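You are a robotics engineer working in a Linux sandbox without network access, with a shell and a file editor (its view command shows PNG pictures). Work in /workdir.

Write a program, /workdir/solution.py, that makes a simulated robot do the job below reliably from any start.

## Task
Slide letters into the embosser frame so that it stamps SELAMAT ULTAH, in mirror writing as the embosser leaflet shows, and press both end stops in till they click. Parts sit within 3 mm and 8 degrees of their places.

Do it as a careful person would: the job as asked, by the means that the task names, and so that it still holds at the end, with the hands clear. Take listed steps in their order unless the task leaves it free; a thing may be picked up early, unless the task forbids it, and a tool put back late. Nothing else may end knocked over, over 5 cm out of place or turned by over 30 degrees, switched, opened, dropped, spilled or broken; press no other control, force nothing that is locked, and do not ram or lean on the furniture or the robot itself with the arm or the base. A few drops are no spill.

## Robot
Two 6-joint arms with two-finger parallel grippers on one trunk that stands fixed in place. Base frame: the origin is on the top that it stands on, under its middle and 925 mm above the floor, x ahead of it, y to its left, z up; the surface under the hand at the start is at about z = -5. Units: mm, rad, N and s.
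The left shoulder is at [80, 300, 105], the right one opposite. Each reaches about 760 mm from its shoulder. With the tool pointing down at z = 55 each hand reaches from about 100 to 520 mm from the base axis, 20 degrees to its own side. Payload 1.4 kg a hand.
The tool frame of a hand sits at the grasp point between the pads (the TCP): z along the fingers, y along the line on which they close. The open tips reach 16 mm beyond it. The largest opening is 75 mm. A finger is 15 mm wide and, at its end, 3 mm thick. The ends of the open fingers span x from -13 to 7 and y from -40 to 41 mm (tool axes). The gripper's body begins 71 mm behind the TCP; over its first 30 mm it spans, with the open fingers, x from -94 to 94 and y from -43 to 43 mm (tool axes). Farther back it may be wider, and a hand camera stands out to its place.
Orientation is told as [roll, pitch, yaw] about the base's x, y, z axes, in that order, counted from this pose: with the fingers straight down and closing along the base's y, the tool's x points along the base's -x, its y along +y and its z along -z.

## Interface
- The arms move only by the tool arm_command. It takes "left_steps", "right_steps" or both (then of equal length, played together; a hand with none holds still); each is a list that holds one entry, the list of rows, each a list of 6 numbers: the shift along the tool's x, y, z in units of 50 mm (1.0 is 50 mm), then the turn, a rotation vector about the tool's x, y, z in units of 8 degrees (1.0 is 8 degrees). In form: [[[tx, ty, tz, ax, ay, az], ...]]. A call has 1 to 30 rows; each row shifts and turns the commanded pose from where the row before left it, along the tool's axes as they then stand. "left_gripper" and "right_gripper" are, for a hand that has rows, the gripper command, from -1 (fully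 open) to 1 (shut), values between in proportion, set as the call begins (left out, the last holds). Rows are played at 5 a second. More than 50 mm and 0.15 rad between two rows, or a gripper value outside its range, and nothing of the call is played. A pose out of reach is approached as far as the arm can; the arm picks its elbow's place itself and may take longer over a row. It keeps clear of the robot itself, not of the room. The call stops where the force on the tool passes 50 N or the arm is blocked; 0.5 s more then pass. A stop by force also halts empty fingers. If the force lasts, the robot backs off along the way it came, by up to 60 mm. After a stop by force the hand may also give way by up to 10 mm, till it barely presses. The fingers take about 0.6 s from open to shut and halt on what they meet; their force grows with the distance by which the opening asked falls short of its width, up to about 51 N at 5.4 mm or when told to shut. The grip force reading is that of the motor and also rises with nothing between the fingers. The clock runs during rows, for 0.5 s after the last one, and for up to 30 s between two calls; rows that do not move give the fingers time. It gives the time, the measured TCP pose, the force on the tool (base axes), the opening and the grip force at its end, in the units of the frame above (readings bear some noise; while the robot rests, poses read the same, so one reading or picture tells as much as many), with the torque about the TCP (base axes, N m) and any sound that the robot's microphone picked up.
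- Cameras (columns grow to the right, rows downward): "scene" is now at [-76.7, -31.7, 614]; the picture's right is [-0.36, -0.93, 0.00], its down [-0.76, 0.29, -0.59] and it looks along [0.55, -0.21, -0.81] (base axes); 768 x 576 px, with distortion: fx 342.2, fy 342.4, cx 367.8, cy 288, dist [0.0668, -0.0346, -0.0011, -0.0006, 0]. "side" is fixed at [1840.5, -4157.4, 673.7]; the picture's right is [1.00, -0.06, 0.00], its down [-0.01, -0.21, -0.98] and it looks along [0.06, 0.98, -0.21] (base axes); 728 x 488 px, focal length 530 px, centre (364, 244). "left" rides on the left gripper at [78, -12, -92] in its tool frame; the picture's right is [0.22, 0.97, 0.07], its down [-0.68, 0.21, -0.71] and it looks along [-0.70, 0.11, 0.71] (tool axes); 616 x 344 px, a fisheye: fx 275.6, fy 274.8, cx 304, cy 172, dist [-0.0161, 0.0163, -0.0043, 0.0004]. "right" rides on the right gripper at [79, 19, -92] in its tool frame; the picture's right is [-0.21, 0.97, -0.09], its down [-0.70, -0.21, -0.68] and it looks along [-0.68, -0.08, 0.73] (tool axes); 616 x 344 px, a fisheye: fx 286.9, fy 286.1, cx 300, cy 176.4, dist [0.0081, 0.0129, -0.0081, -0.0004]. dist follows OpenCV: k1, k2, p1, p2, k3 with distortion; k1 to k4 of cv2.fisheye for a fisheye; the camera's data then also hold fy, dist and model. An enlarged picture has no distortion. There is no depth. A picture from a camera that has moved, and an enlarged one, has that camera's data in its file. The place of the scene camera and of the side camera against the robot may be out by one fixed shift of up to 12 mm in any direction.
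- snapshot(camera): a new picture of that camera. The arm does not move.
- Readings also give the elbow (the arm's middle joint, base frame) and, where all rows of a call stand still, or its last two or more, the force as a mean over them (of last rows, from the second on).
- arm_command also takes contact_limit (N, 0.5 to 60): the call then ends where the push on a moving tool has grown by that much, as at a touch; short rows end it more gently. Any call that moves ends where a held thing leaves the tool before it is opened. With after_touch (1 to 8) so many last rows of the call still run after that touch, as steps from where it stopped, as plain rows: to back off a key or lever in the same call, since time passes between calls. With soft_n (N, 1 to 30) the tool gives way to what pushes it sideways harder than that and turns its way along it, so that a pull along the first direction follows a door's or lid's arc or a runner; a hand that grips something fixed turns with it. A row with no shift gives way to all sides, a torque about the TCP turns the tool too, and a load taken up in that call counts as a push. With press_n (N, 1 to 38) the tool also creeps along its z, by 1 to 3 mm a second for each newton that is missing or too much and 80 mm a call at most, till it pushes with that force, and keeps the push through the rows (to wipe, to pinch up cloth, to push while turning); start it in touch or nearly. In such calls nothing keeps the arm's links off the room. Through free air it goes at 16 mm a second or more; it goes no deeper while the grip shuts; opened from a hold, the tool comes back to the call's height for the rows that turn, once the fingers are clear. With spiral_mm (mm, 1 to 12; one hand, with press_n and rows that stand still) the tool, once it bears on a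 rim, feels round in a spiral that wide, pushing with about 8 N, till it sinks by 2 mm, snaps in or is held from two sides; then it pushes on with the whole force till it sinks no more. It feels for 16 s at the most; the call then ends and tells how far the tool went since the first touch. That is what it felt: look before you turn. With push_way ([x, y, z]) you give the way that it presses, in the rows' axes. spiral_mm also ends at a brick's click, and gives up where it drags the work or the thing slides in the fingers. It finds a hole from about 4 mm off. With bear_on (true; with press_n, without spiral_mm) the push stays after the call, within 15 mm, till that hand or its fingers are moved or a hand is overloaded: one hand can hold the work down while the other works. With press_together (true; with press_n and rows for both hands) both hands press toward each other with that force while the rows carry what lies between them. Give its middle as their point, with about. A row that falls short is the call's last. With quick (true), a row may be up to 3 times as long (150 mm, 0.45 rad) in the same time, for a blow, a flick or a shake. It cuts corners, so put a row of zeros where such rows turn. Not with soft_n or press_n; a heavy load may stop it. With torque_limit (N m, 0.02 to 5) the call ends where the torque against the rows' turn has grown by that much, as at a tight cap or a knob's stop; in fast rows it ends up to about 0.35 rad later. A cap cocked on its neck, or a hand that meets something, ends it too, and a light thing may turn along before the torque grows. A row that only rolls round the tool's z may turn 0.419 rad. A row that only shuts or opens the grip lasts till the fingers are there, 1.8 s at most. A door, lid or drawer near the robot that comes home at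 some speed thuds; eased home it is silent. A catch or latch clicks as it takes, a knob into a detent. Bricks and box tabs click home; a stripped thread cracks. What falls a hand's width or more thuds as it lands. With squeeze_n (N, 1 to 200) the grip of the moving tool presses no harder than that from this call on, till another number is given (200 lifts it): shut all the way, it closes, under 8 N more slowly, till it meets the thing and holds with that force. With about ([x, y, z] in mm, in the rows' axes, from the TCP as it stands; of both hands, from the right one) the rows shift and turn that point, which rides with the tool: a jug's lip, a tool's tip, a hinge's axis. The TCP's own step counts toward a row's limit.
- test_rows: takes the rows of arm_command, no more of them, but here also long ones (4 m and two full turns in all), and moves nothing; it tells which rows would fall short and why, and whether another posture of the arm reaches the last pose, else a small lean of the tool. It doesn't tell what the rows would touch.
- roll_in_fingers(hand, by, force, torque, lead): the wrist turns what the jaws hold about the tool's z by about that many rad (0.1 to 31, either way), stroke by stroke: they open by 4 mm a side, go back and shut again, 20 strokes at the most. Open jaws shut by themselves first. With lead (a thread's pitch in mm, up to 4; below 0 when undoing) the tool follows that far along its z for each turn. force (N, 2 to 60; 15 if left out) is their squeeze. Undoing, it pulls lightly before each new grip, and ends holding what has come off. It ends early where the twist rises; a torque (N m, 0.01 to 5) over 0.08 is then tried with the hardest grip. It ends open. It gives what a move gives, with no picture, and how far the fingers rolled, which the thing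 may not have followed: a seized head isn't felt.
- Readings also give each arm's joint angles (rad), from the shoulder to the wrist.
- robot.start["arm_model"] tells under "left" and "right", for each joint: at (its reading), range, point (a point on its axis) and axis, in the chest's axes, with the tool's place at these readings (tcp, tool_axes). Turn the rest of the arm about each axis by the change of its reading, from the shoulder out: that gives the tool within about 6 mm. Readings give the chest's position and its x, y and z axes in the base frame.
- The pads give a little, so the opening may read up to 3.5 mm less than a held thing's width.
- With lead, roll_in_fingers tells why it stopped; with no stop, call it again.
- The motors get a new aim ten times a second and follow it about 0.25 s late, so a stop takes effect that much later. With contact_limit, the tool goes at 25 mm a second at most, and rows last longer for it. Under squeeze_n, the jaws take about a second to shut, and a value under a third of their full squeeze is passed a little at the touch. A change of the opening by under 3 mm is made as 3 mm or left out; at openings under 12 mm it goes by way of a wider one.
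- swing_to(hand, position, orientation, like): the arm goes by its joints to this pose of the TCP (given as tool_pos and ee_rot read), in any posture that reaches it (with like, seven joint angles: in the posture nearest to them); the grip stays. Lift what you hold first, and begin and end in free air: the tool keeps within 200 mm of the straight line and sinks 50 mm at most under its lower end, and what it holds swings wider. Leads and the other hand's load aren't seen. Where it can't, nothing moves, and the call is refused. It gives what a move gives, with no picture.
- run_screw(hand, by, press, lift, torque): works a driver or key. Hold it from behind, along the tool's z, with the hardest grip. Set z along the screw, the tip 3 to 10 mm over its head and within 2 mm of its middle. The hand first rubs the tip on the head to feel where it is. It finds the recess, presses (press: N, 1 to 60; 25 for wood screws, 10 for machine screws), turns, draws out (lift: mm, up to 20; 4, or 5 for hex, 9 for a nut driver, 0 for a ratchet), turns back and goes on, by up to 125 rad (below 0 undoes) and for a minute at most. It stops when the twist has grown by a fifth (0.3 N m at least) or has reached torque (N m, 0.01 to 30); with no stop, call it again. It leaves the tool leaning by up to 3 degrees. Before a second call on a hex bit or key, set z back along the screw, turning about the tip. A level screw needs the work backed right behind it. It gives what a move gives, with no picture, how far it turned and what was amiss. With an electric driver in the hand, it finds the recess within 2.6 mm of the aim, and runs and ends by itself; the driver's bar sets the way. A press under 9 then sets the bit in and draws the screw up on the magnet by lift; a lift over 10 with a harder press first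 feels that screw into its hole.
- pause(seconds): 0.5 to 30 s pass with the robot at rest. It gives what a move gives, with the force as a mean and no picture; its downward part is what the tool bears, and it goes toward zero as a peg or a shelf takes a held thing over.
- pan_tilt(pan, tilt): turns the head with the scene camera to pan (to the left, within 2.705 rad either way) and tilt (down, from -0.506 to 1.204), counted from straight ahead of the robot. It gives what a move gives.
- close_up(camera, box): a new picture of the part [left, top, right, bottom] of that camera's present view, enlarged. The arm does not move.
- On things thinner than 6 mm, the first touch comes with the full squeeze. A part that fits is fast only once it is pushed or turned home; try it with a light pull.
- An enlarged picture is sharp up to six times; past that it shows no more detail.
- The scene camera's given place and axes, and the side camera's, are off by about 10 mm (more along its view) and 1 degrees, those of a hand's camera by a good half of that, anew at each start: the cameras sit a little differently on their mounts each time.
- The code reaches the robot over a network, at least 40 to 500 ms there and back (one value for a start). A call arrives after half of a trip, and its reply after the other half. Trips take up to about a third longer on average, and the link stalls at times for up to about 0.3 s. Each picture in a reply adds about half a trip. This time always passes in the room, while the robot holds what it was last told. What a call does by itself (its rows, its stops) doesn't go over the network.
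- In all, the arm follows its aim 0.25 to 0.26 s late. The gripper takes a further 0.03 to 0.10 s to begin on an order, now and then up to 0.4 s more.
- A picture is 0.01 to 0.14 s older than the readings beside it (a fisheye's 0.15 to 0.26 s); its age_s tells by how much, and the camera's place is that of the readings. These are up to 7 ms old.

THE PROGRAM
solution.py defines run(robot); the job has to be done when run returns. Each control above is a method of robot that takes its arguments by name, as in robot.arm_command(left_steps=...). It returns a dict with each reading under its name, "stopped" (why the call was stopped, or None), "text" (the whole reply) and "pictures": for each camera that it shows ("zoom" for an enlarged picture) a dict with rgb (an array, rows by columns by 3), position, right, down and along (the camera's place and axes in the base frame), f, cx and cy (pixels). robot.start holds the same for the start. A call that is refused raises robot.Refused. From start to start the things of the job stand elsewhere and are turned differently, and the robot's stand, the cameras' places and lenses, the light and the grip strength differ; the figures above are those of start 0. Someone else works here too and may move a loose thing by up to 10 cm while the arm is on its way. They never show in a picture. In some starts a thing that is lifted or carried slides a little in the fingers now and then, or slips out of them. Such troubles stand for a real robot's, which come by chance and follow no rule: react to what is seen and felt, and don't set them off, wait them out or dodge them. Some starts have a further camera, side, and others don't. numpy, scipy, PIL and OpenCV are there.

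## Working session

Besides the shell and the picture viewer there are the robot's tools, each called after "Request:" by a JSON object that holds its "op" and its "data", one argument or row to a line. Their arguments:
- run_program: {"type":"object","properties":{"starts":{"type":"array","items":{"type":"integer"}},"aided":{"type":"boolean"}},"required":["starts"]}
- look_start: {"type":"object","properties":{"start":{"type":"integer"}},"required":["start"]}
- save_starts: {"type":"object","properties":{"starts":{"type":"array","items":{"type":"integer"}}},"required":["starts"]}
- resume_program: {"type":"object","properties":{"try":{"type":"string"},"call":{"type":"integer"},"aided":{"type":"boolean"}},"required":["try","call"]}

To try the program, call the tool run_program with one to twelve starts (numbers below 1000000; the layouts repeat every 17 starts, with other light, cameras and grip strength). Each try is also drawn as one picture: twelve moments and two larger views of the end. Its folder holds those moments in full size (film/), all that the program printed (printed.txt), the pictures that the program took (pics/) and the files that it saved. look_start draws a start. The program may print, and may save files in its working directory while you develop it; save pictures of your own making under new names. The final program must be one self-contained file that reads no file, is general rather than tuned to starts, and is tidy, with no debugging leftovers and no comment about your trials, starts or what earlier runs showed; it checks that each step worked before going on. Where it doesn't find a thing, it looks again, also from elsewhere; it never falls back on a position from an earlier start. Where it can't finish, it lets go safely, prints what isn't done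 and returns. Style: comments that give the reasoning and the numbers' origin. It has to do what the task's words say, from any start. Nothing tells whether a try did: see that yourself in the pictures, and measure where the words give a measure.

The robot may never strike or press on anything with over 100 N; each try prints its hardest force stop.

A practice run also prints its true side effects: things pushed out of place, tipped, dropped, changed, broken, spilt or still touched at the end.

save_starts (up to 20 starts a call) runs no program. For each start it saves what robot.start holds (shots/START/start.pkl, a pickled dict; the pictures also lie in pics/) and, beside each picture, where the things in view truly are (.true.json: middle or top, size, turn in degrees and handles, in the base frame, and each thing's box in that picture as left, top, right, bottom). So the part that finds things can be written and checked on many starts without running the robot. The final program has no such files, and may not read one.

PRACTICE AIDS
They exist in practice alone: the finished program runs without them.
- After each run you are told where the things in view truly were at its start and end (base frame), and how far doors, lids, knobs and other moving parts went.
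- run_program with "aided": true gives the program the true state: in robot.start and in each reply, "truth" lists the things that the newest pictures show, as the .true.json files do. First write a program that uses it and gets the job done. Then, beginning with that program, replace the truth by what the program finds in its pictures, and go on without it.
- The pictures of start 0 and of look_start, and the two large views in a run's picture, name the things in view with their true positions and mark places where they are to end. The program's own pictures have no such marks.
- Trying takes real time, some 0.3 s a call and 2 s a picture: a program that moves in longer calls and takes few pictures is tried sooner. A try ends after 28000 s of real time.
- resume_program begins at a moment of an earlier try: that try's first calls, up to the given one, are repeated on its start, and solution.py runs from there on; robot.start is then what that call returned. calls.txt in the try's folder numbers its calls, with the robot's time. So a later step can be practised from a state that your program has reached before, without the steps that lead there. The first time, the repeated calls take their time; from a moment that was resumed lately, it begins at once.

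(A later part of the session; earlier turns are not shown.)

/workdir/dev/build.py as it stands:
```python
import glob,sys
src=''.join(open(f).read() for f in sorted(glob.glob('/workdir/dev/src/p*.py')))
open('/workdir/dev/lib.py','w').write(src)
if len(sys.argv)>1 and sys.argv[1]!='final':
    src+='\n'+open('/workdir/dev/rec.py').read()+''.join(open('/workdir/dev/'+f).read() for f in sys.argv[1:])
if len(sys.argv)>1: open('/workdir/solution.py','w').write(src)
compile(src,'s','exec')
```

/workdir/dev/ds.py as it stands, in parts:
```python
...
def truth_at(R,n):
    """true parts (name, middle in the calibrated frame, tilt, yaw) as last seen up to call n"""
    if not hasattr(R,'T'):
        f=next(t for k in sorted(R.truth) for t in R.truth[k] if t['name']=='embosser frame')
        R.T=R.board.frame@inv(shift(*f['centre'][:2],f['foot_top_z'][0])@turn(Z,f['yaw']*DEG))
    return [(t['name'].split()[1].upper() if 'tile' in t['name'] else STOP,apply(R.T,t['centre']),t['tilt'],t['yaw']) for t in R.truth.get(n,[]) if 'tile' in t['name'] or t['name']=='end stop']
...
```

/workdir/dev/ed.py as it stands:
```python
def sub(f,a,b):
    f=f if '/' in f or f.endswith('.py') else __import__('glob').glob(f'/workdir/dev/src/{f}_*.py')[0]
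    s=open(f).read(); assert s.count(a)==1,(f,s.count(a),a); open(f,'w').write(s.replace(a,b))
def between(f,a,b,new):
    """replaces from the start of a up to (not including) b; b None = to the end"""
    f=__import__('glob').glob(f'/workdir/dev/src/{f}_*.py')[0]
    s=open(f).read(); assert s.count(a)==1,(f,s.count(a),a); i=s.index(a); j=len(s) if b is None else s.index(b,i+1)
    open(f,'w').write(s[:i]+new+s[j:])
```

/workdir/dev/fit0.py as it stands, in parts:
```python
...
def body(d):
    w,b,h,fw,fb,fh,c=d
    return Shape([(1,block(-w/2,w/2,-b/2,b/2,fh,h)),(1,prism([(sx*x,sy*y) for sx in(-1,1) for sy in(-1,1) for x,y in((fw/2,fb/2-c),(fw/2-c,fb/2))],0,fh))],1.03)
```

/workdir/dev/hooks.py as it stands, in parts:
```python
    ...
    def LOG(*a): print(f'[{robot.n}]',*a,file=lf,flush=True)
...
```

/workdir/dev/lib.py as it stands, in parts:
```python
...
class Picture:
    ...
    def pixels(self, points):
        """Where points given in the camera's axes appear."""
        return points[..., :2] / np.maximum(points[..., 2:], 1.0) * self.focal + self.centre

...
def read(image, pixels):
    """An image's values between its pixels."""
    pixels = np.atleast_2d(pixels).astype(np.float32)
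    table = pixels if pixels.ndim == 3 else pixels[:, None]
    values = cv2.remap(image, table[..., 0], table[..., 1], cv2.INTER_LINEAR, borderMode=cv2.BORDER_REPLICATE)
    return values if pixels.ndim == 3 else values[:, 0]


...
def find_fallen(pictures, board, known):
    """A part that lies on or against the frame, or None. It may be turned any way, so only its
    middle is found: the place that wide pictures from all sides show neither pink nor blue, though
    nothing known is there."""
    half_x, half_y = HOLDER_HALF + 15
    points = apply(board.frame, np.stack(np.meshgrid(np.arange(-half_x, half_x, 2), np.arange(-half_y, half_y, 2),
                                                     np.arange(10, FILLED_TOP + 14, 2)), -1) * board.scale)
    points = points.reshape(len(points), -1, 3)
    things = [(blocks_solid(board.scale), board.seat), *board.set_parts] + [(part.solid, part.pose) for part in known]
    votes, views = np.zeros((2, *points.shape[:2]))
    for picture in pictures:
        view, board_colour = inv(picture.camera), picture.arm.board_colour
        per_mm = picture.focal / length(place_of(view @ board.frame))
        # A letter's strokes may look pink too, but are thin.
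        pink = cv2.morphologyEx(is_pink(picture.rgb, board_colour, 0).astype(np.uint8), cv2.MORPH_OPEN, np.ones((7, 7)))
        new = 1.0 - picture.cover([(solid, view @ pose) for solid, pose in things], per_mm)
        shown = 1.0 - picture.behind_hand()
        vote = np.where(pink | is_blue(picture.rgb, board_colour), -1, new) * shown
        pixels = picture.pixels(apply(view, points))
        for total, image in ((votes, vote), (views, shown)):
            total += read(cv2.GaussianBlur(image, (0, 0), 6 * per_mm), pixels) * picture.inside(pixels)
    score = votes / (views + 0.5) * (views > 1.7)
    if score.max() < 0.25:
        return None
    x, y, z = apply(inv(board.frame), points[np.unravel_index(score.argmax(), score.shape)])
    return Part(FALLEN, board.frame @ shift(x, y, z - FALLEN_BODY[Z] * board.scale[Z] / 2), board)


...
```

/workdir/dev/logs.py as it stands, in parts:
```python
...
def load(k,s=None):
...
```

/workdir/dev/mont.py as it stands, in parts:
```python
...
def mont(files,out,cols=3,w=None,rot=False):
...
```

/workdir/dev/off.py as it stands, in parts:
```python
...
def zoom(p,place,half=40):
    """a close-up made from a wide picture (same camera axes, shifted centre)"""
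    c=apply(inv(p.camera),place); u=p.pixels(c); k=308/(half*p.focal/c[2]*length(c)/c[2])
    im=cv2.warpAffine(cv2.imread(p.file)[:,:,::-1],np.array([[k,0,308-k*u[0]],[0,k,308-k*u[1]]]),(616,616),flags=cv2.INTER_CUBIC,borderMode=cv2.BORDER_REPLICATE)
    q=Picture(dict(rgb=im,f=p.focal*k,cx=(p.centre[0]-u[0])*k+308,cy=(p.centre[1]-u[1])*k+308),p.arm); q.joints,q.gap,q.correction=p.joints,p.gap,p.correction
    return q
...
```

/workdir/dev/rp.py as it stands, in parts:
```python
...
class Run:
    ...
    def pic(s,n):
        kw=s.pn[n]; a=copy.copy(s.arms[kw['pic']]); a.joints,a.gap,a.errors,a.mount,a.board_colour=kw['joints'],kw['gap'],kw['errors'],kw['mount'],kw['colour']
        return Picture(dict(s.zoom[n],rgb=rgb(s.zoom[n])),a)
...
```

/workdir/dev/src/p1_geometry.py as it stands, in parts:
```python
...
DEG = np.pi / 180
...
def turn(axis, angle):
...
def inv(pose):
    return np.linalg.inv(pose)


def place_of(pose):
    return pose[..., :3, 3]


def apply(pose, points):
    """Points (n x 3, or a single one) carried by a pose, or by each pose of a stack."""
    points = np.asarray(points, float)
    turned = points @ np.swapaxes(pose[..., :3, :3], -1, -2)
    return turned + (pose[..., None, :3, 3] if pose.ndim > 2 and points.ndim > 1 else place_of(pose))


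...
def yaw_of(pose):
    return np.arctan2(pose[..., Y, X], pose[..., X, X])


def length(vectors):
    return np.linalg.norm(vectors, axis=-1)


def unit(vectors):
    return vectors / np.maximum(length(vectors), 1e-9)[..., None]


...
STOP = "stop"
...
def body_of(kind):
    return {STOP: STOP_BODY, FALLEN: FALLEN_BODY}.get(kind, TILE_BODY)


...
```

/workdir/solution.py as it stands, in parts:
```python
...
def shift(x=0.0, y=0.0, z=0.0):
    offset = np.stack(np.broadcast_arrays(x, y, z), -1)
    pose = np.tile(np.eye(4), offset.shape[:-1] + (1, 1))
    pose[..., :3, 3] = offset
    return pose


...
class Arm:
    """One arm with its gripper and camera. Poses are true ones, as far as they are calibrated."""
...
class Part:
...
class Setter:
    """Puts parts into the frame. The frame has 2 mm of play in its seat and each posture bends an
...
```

View /workdir/view/a.png

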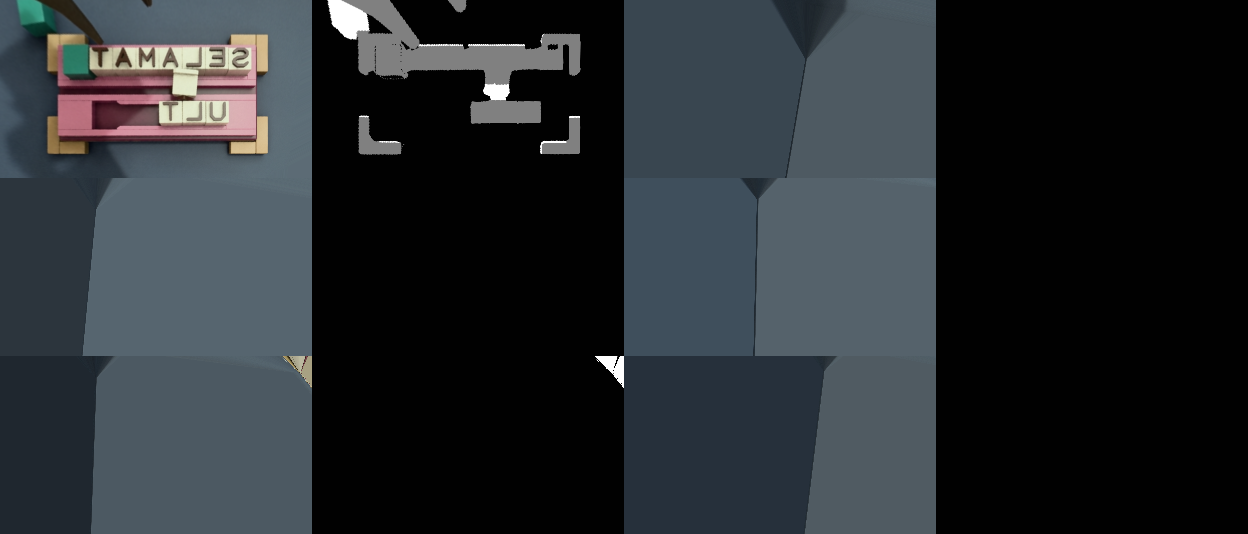

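```bash
cd /workdir/dev; PYTHONPATH=. python - <<'E'
from ed import *
sub('p5','''    if score.max() < 0.25:
''','''    # A part scores 0.5 or more where all of it shows, the bare frame about 0.
    if score.max() < 0.2:
''')
E
ls /workdir/runs | tr '\n' ' '; cat > t_sym.py <<'E'
from ds import *; from mont import mont; import glob,re
acc={}
for d in sorted(glob.glob('/workdir/runs/01[4567]_start*')):
    run,st=map(int,re.findall(r'(\d+)_start(\d+)',d)[0])
    try: R=Run(run,st)
    except Exception as e: continue
    B=R.board; nb=[n for n,kw in R.notes if 'board' in kw]+[10**6]
    for k in R.ids:
        if k['kind'] not in('S','H',STOP,'T') or k['pose'][2,2]<.95 or k['fit']>nb[1]-40: continue
        T=[t for t in truth_at(R,k['fit']) if t[0]==k['kind'] and length(t[1][:2]-k['pose'][:2,3])<8 and t[2]<3]
        if not T: continue
        pose=k['pose']; dy=(T[0][3]*DEG+yaw_of(R.T)-yaw_of(pose)+np.pi)%(2*np.pi)-np.pi
        q=round(dy/(np.pi/2)); acc.setdefault(('q',k['kind']),[]).append(q%4)
        if q%2: continue
        pose=pose@turn(Z,q*np.pi/2); p=R.pic(k['fit']); view=inv(p.camera)@pose; eye=place_of(inv(view))
        if length(eye)>230: continue
        a=np.arange(-15,15.01,.125); body=body_of(k['kind'])
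        def add(name,pts):
            im=read(p.rgb,p.pixels(apply(view,pts*B.scale))); acc.setdefault((k['kind'],name),[]).append(im/im[60:180,60:180].mean()*130)
        U,V=np.meshgrid(a,-a)
        if unit(eye)[2]>.6: add('top',np.dstack([U,V,U*0+(body[2] if k['kind']==STOP else 21.3)]))
        for name,s,ax in(('+y',1,1),('-y',-1,1),('+x',1,0),('-x',-1,0)):
            if s*unit(eye)[ax]>.35:
                w=U*0+s*body[ax]/2
                add(name,np.dstack([-s*U,w,V+10] if ax else [w,s*U,V+10]))
ims=[]
for kind in('S','H','T',STOP):
    print(kind,Counter(acc['q',kind]),[(n,len(acc.get((kind,n),[]))) for n in('top','+y','-y','+x','-x')])
    m=lambda n:np.median(acc[kind,n],0) if (kind,n) in acc else np.zeros((241,241,3))
    t=m('top'); ims+=[t,128+2*(t-t[::-1,::-1])]+[m(n) for n in('+y','-y','+x','-x')]
mont([np.clip(i,0,255).astype(np.uint8)[...,::-1].copy() for i in ims],'/workdir/view/a.png',6)
E
python build.py hooks.py; time python t_sym.py
```

```text
002_start0 003_start0 004_start0 004_start13 004_start19 005_start11 005_start23 006_start0 006_start10 006_start13 006_start2 006_start21 006_start3 007_start0 007_start10 008_start0 008_start10 010_start0 010_start13 010_start23 011_start0 011_start13 011_start23 012_start0 012_start13 012_start23 013_start0 013_start13 013_start23 013_start4 014_start1 014_start10 014_start2 014_start3 014_start4 014_start5 014_start6 014_start7 015_start0 015_start11 015_start12 015_start14 015_start15 015_start16 015_start2 015_start3 015_start8 015_start9 016_start0 016_start11 016_start12 016_start14 016_start15 016_start16 016_start2 016_start3 016_start8 016_start9 017_start0 017_start1 017_start11 017_start13 017_start16 017_start3 017_start5 017_start6 017_start7 017_start9 S Counter({0: 47, 2: 35}) [('top',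 49), ('+y', 1), ('-y', 1), ('+x', 20), ('-x', 21)]
H Counter({2: 34, 0: 28}) [('top', 29), ('+y', 1), ('-y', 0), ('+x', 13), ('-x', 10)]
T Counter({0: 155}) [('top', 98), ('+y', 12), ('-y', 10), ('+x', 31), ('-x', 34)]
stop Counter({0: 91, 2: 43}) [('top', 69), ('+y', 7), ('-y', 2), ('+x', 23), ('-x', 35)]
real	0m21.234s
user	0m17.058s
sys	0m1.211s
```

View /workdir/view/a.png

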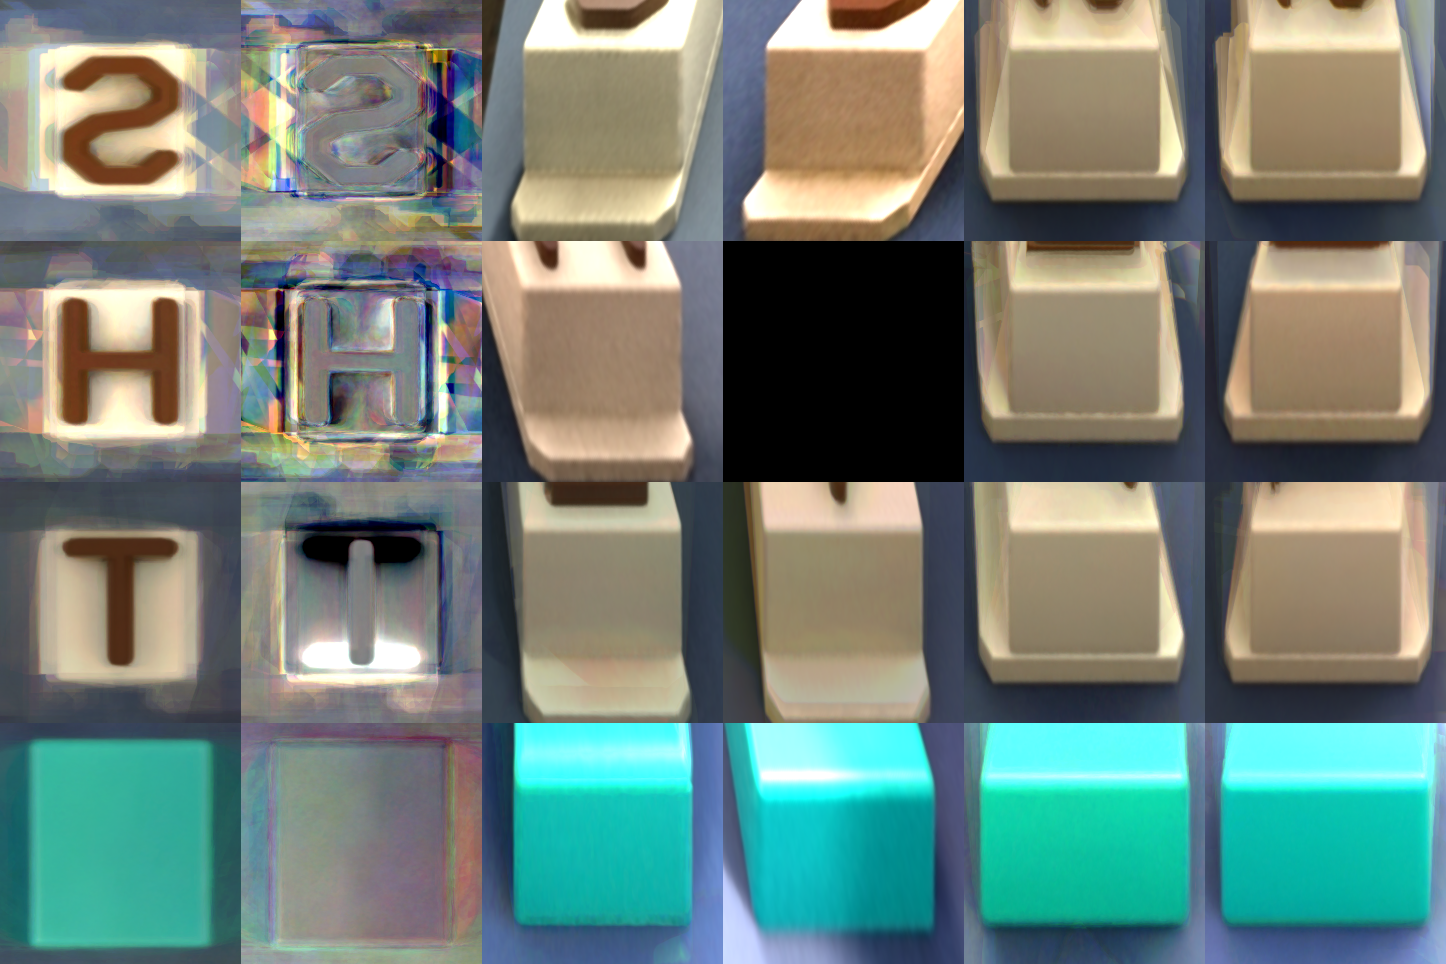

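```bash
cd /workdir/dev; cat > t_sym2.py <<'E'
from ds import *; from mont import mont
R=Run(14,10); B=R.board; last=None
for n in sorted(R.truth):
    T=[(np.round(t['centre']).tolist(),t['tilt'],t['yaw']) for t in R.truth[n] if t['name']=='end stop' and t['tilt']>20]
    if T and T!=last: print(n,T); last=T
print([t for t in R.truth[max(R.truth)] if t['name']=='end stop'])
ims=[]
for k in R.ids:
    if k['kind']==STOP and k['pose'][2,2]<.5:
        im=cv2.imread(R.zoom[k['fit']]['file']); c=np.array(k['pixels'],float).mean(0).astype(int).clip(150,465)
        ims.append(im[c[1]-150:c[1]+150,c[0]-150:c[0]+150][::-1,::-1].copy()); p=R.pic(k['fit']); print(k['fit'],place_of(inv(k['pose'])@p.camera).round())
mont(ims,'/workdir/view/a.png',4)
E
python t_sym2.py | cut -c1-700 | tail -40
```

```text
0 [([583.0, -173.0, 2.0], 90, 69.0)]
482 [([584.0, -174.0, 2.0], 90, 173.0)]
483 [([584.0, -174.0, 25.0], 90, -170.0)]
484 [([287.0, 53.0, 40.0], 90, -122.0)]
486 [([288.0, 54.0, 15.0], 90, -104.0)]
487 [([288.0, 54.0, 15.0], 90, 31.0)]
495 [([288.0, 54.0, 15.0], 90, -54.0)]
496 [([288.0, 54.0, 15.0], 90, -61.0)]
497 [([288.0, 54.0, 15.0], 90, -60.0)]
498 [([288.0, 54.0, 15.0], 90, -62.0)]
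499 [([288.0, 54.0, 15.0], 90, -58.0)]
500 [([288.0, 54.0, 15.0], 90, -63.0)]
501 [([288.0, 54.0, 15.0], 90, -62.0)]
502 [([288.0, 54.0, 15.0], 90, -64.0)]
503 [([288.0, 54.0, 15.0], 90, 31.0)]
508 [([288.0, 54.0, 15.0], 90, -61.0)]
509 [([288.0, 54.0, 15.0], 90, -63.0)]
510 [([288.0, 54.0, 15.0], 90, -66.0)]
511 [([288.0, 54.0, 15.0], 90, -72.0)]
513 [([288.0, 54.0, 15.0], 90, -71.0)]
514 [([288.0, 54.0, 15.0], 90, -73.0)]
515 [([288.0, 54.0, 15.0], 90, -77.0)]
516 [([288.0, 54.0, 15.0], 90, 31.0)]
521 [([288.0, 54.0, 15.0], 90, -67.0)]
522 [([288.0, 54.0, 15.0], 90, -68.0)]
523 [([288.0, 54.0, 15.0], 90, -63.0)]
524 [([288.0, 54.0, 15.0], 90, -69.0)]
525 [([288.0, 54.0, 15.0], 90, -70.0)]
526 [([288.0, 54.0, 15.0], 90, -69.0)]
528 [([288.0, 54.0, 15.0], 90, -62.0)]
529 [([292.0, 50.0, 15.0], 90, -63.0)]
530 [([291.0, 54.0, 26.0], 89, 109.0)]
531 [([285.0, 64.0, 18.0], 21, 4.0)]
[{'name': 'end stop', 'centre': [376.0, -25.0, 27.0], 'size': [22.0, 25.0, 19.0], 'yaw': -85.0, 'tilt': 0, 'foot_top_z': [17.0, 36.0]}, {'name': 'end stop', 'centre': [333.0, -49.0, 27.0], 'size': [22.0, 25.0, 19.0], 'yaw': 96.0, 'tilt': 0, 'foot_top_z': [17.0, 36.0]}]
475 [-189.  -69. -199.]
478 [ -75.   20. -107.]
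489 [ -79.   22. -107.]
493 [-146.  -16.    7.]
506 [-142.  -17.    2.]
519 [-141.  -16.   -1.]
```

View /workdir/view/a.png

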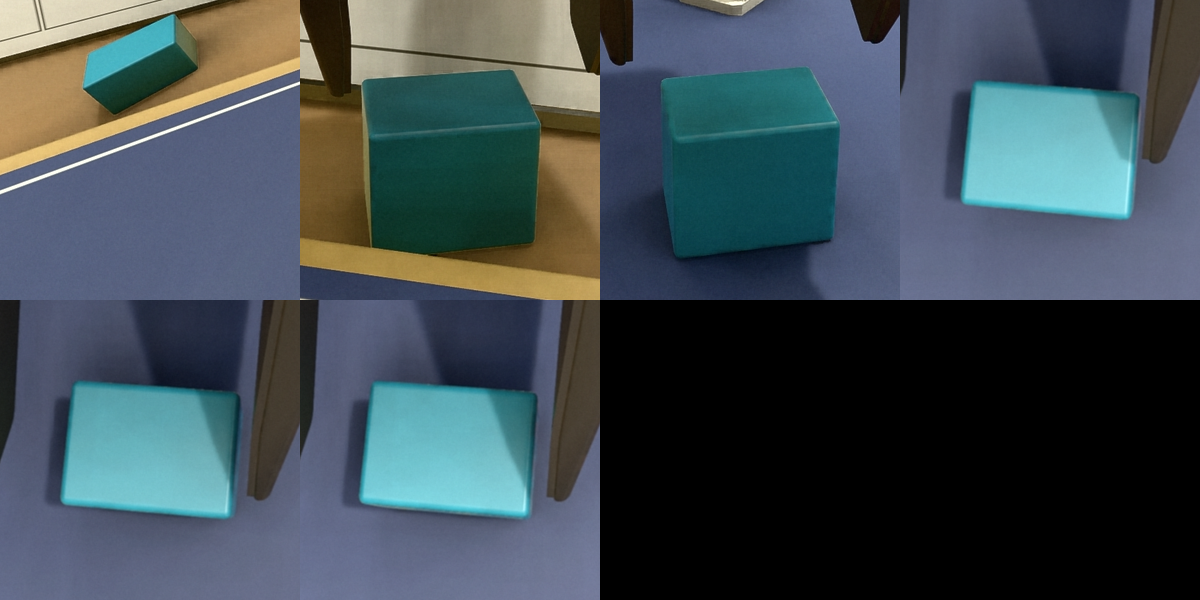

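```bash
cd /workdir/dev; cat rec.py build.py; SEED=1 python mkdrop.py 0 1 6 13; python - <<'E'
import pickle
keys={}
for s in (8,12):
    st=pickle.load(open(f'/workdir/shots/{s}/start.pkl','rb')); keys[round(st['pictures']['left']['f'],1),round(st['pictures']['right']['f'],1)]=int(s)
open('flip.py','w').write(f'_FLIPS={keys!r}\n'+'''
_run2=run
def run(robot):
    global identify
    P=robot.start['pictures']
    if (round(P['left']['f'],1),round(P['right']['f'],1)) in _FLIPS:
        Setter.steps_left=property(lambda s:[(0,7,STOP),(1,5,STOP)][len(s.filled):])
        last={}; call=Arm._call
        def call2(s,*a,**k):
            r=call(s,*a,**k); last['truth']=r.get('truth') or []; return r
        Arm._call=call2; i1=identify
        def identify(p,b,place):
            r=i1(p,b,place)
            if r and r.kind==STOP and r.upright and len(b.filled)==1:
                T=[t for t in last['truth'] if t['name']=='end stop']
                t=min(T,key=lambda t:length(t['centre']-r.middle)); LOG('true tilt',t['tilt'])
                last['n']=last.get('n',0)+1
                if t['tilt']<20 and last['n']<14: r=Part(STOP,r.pose@shift(z=r.size[2])@turn(Y,np.pi),b)
            return r
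    _run2(robot)
''')
E
python build.py hooks.py drop.py flip.py; python -c "import ast;ast.parse(open('/workdir/solution.py').read())"
```

```text
import pickle as _pk, time as _tm
class Rec:
    """dev only: logs every call and reply"""
    def __init__(s,robot):
        s._r=robot; s.start=robot.start; s.Refused=robot.Refused; s._f=open('log.pkl','wb'); s.n=0
        s._put('start',{},robot.start,0)
    def _put(s,name,kw,r,dt):
        q={k:v for k,v in r.items() if k!='pictures'}
        q['pictures']={c:{a:b for a,b in p.items() if a!='rgb'} for c,p in r.get('pictures',{}).items()}
        _pk.dump((s.n,name,kw,q,dt),s._f); s._f.flush()
    def note(s,**kw):
        _pk.dump((s.n,'note',kw,{},0),s._f); s._f.flush()
    def __getattr__(s,name):
        f=getattr(s._r,name)
        def g(**kw):
            t=_tm.time(); s.n+=1
            if s.n>950: raise RuntimeError('dev cap')
            try: r=f(**kw)
            except s.Refused as e:
                s._put(name,kw,{'refused':str(e)},_tm.time()-t); raise
            s._put(name,kw,r,_tm.time()-t); return r
        return g
import glob,sys
src=''.join(open(f).read() for f in sorted(glob.glob('/workdir/dev/src/p*.py')))
open('/workdir/dev/lib.py','w').write(src)
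if len(sys.argv)>1 and sys.argv[1]!='final':
    src+='\n'+open('/workdir/dev/rec.py').read()+''.join(open('/workdir/dev/'+f).read() for f in sys.argv[1:])
if len(sys.argv)>1: open('/workdir/solution.py','w').write(src)
compile(src,'s','exec')
{(275.6, 286.9): 0, (264.4, 256.2): 1, (274.5, 287.8): 6, (279.5, 272.4): 13}
```

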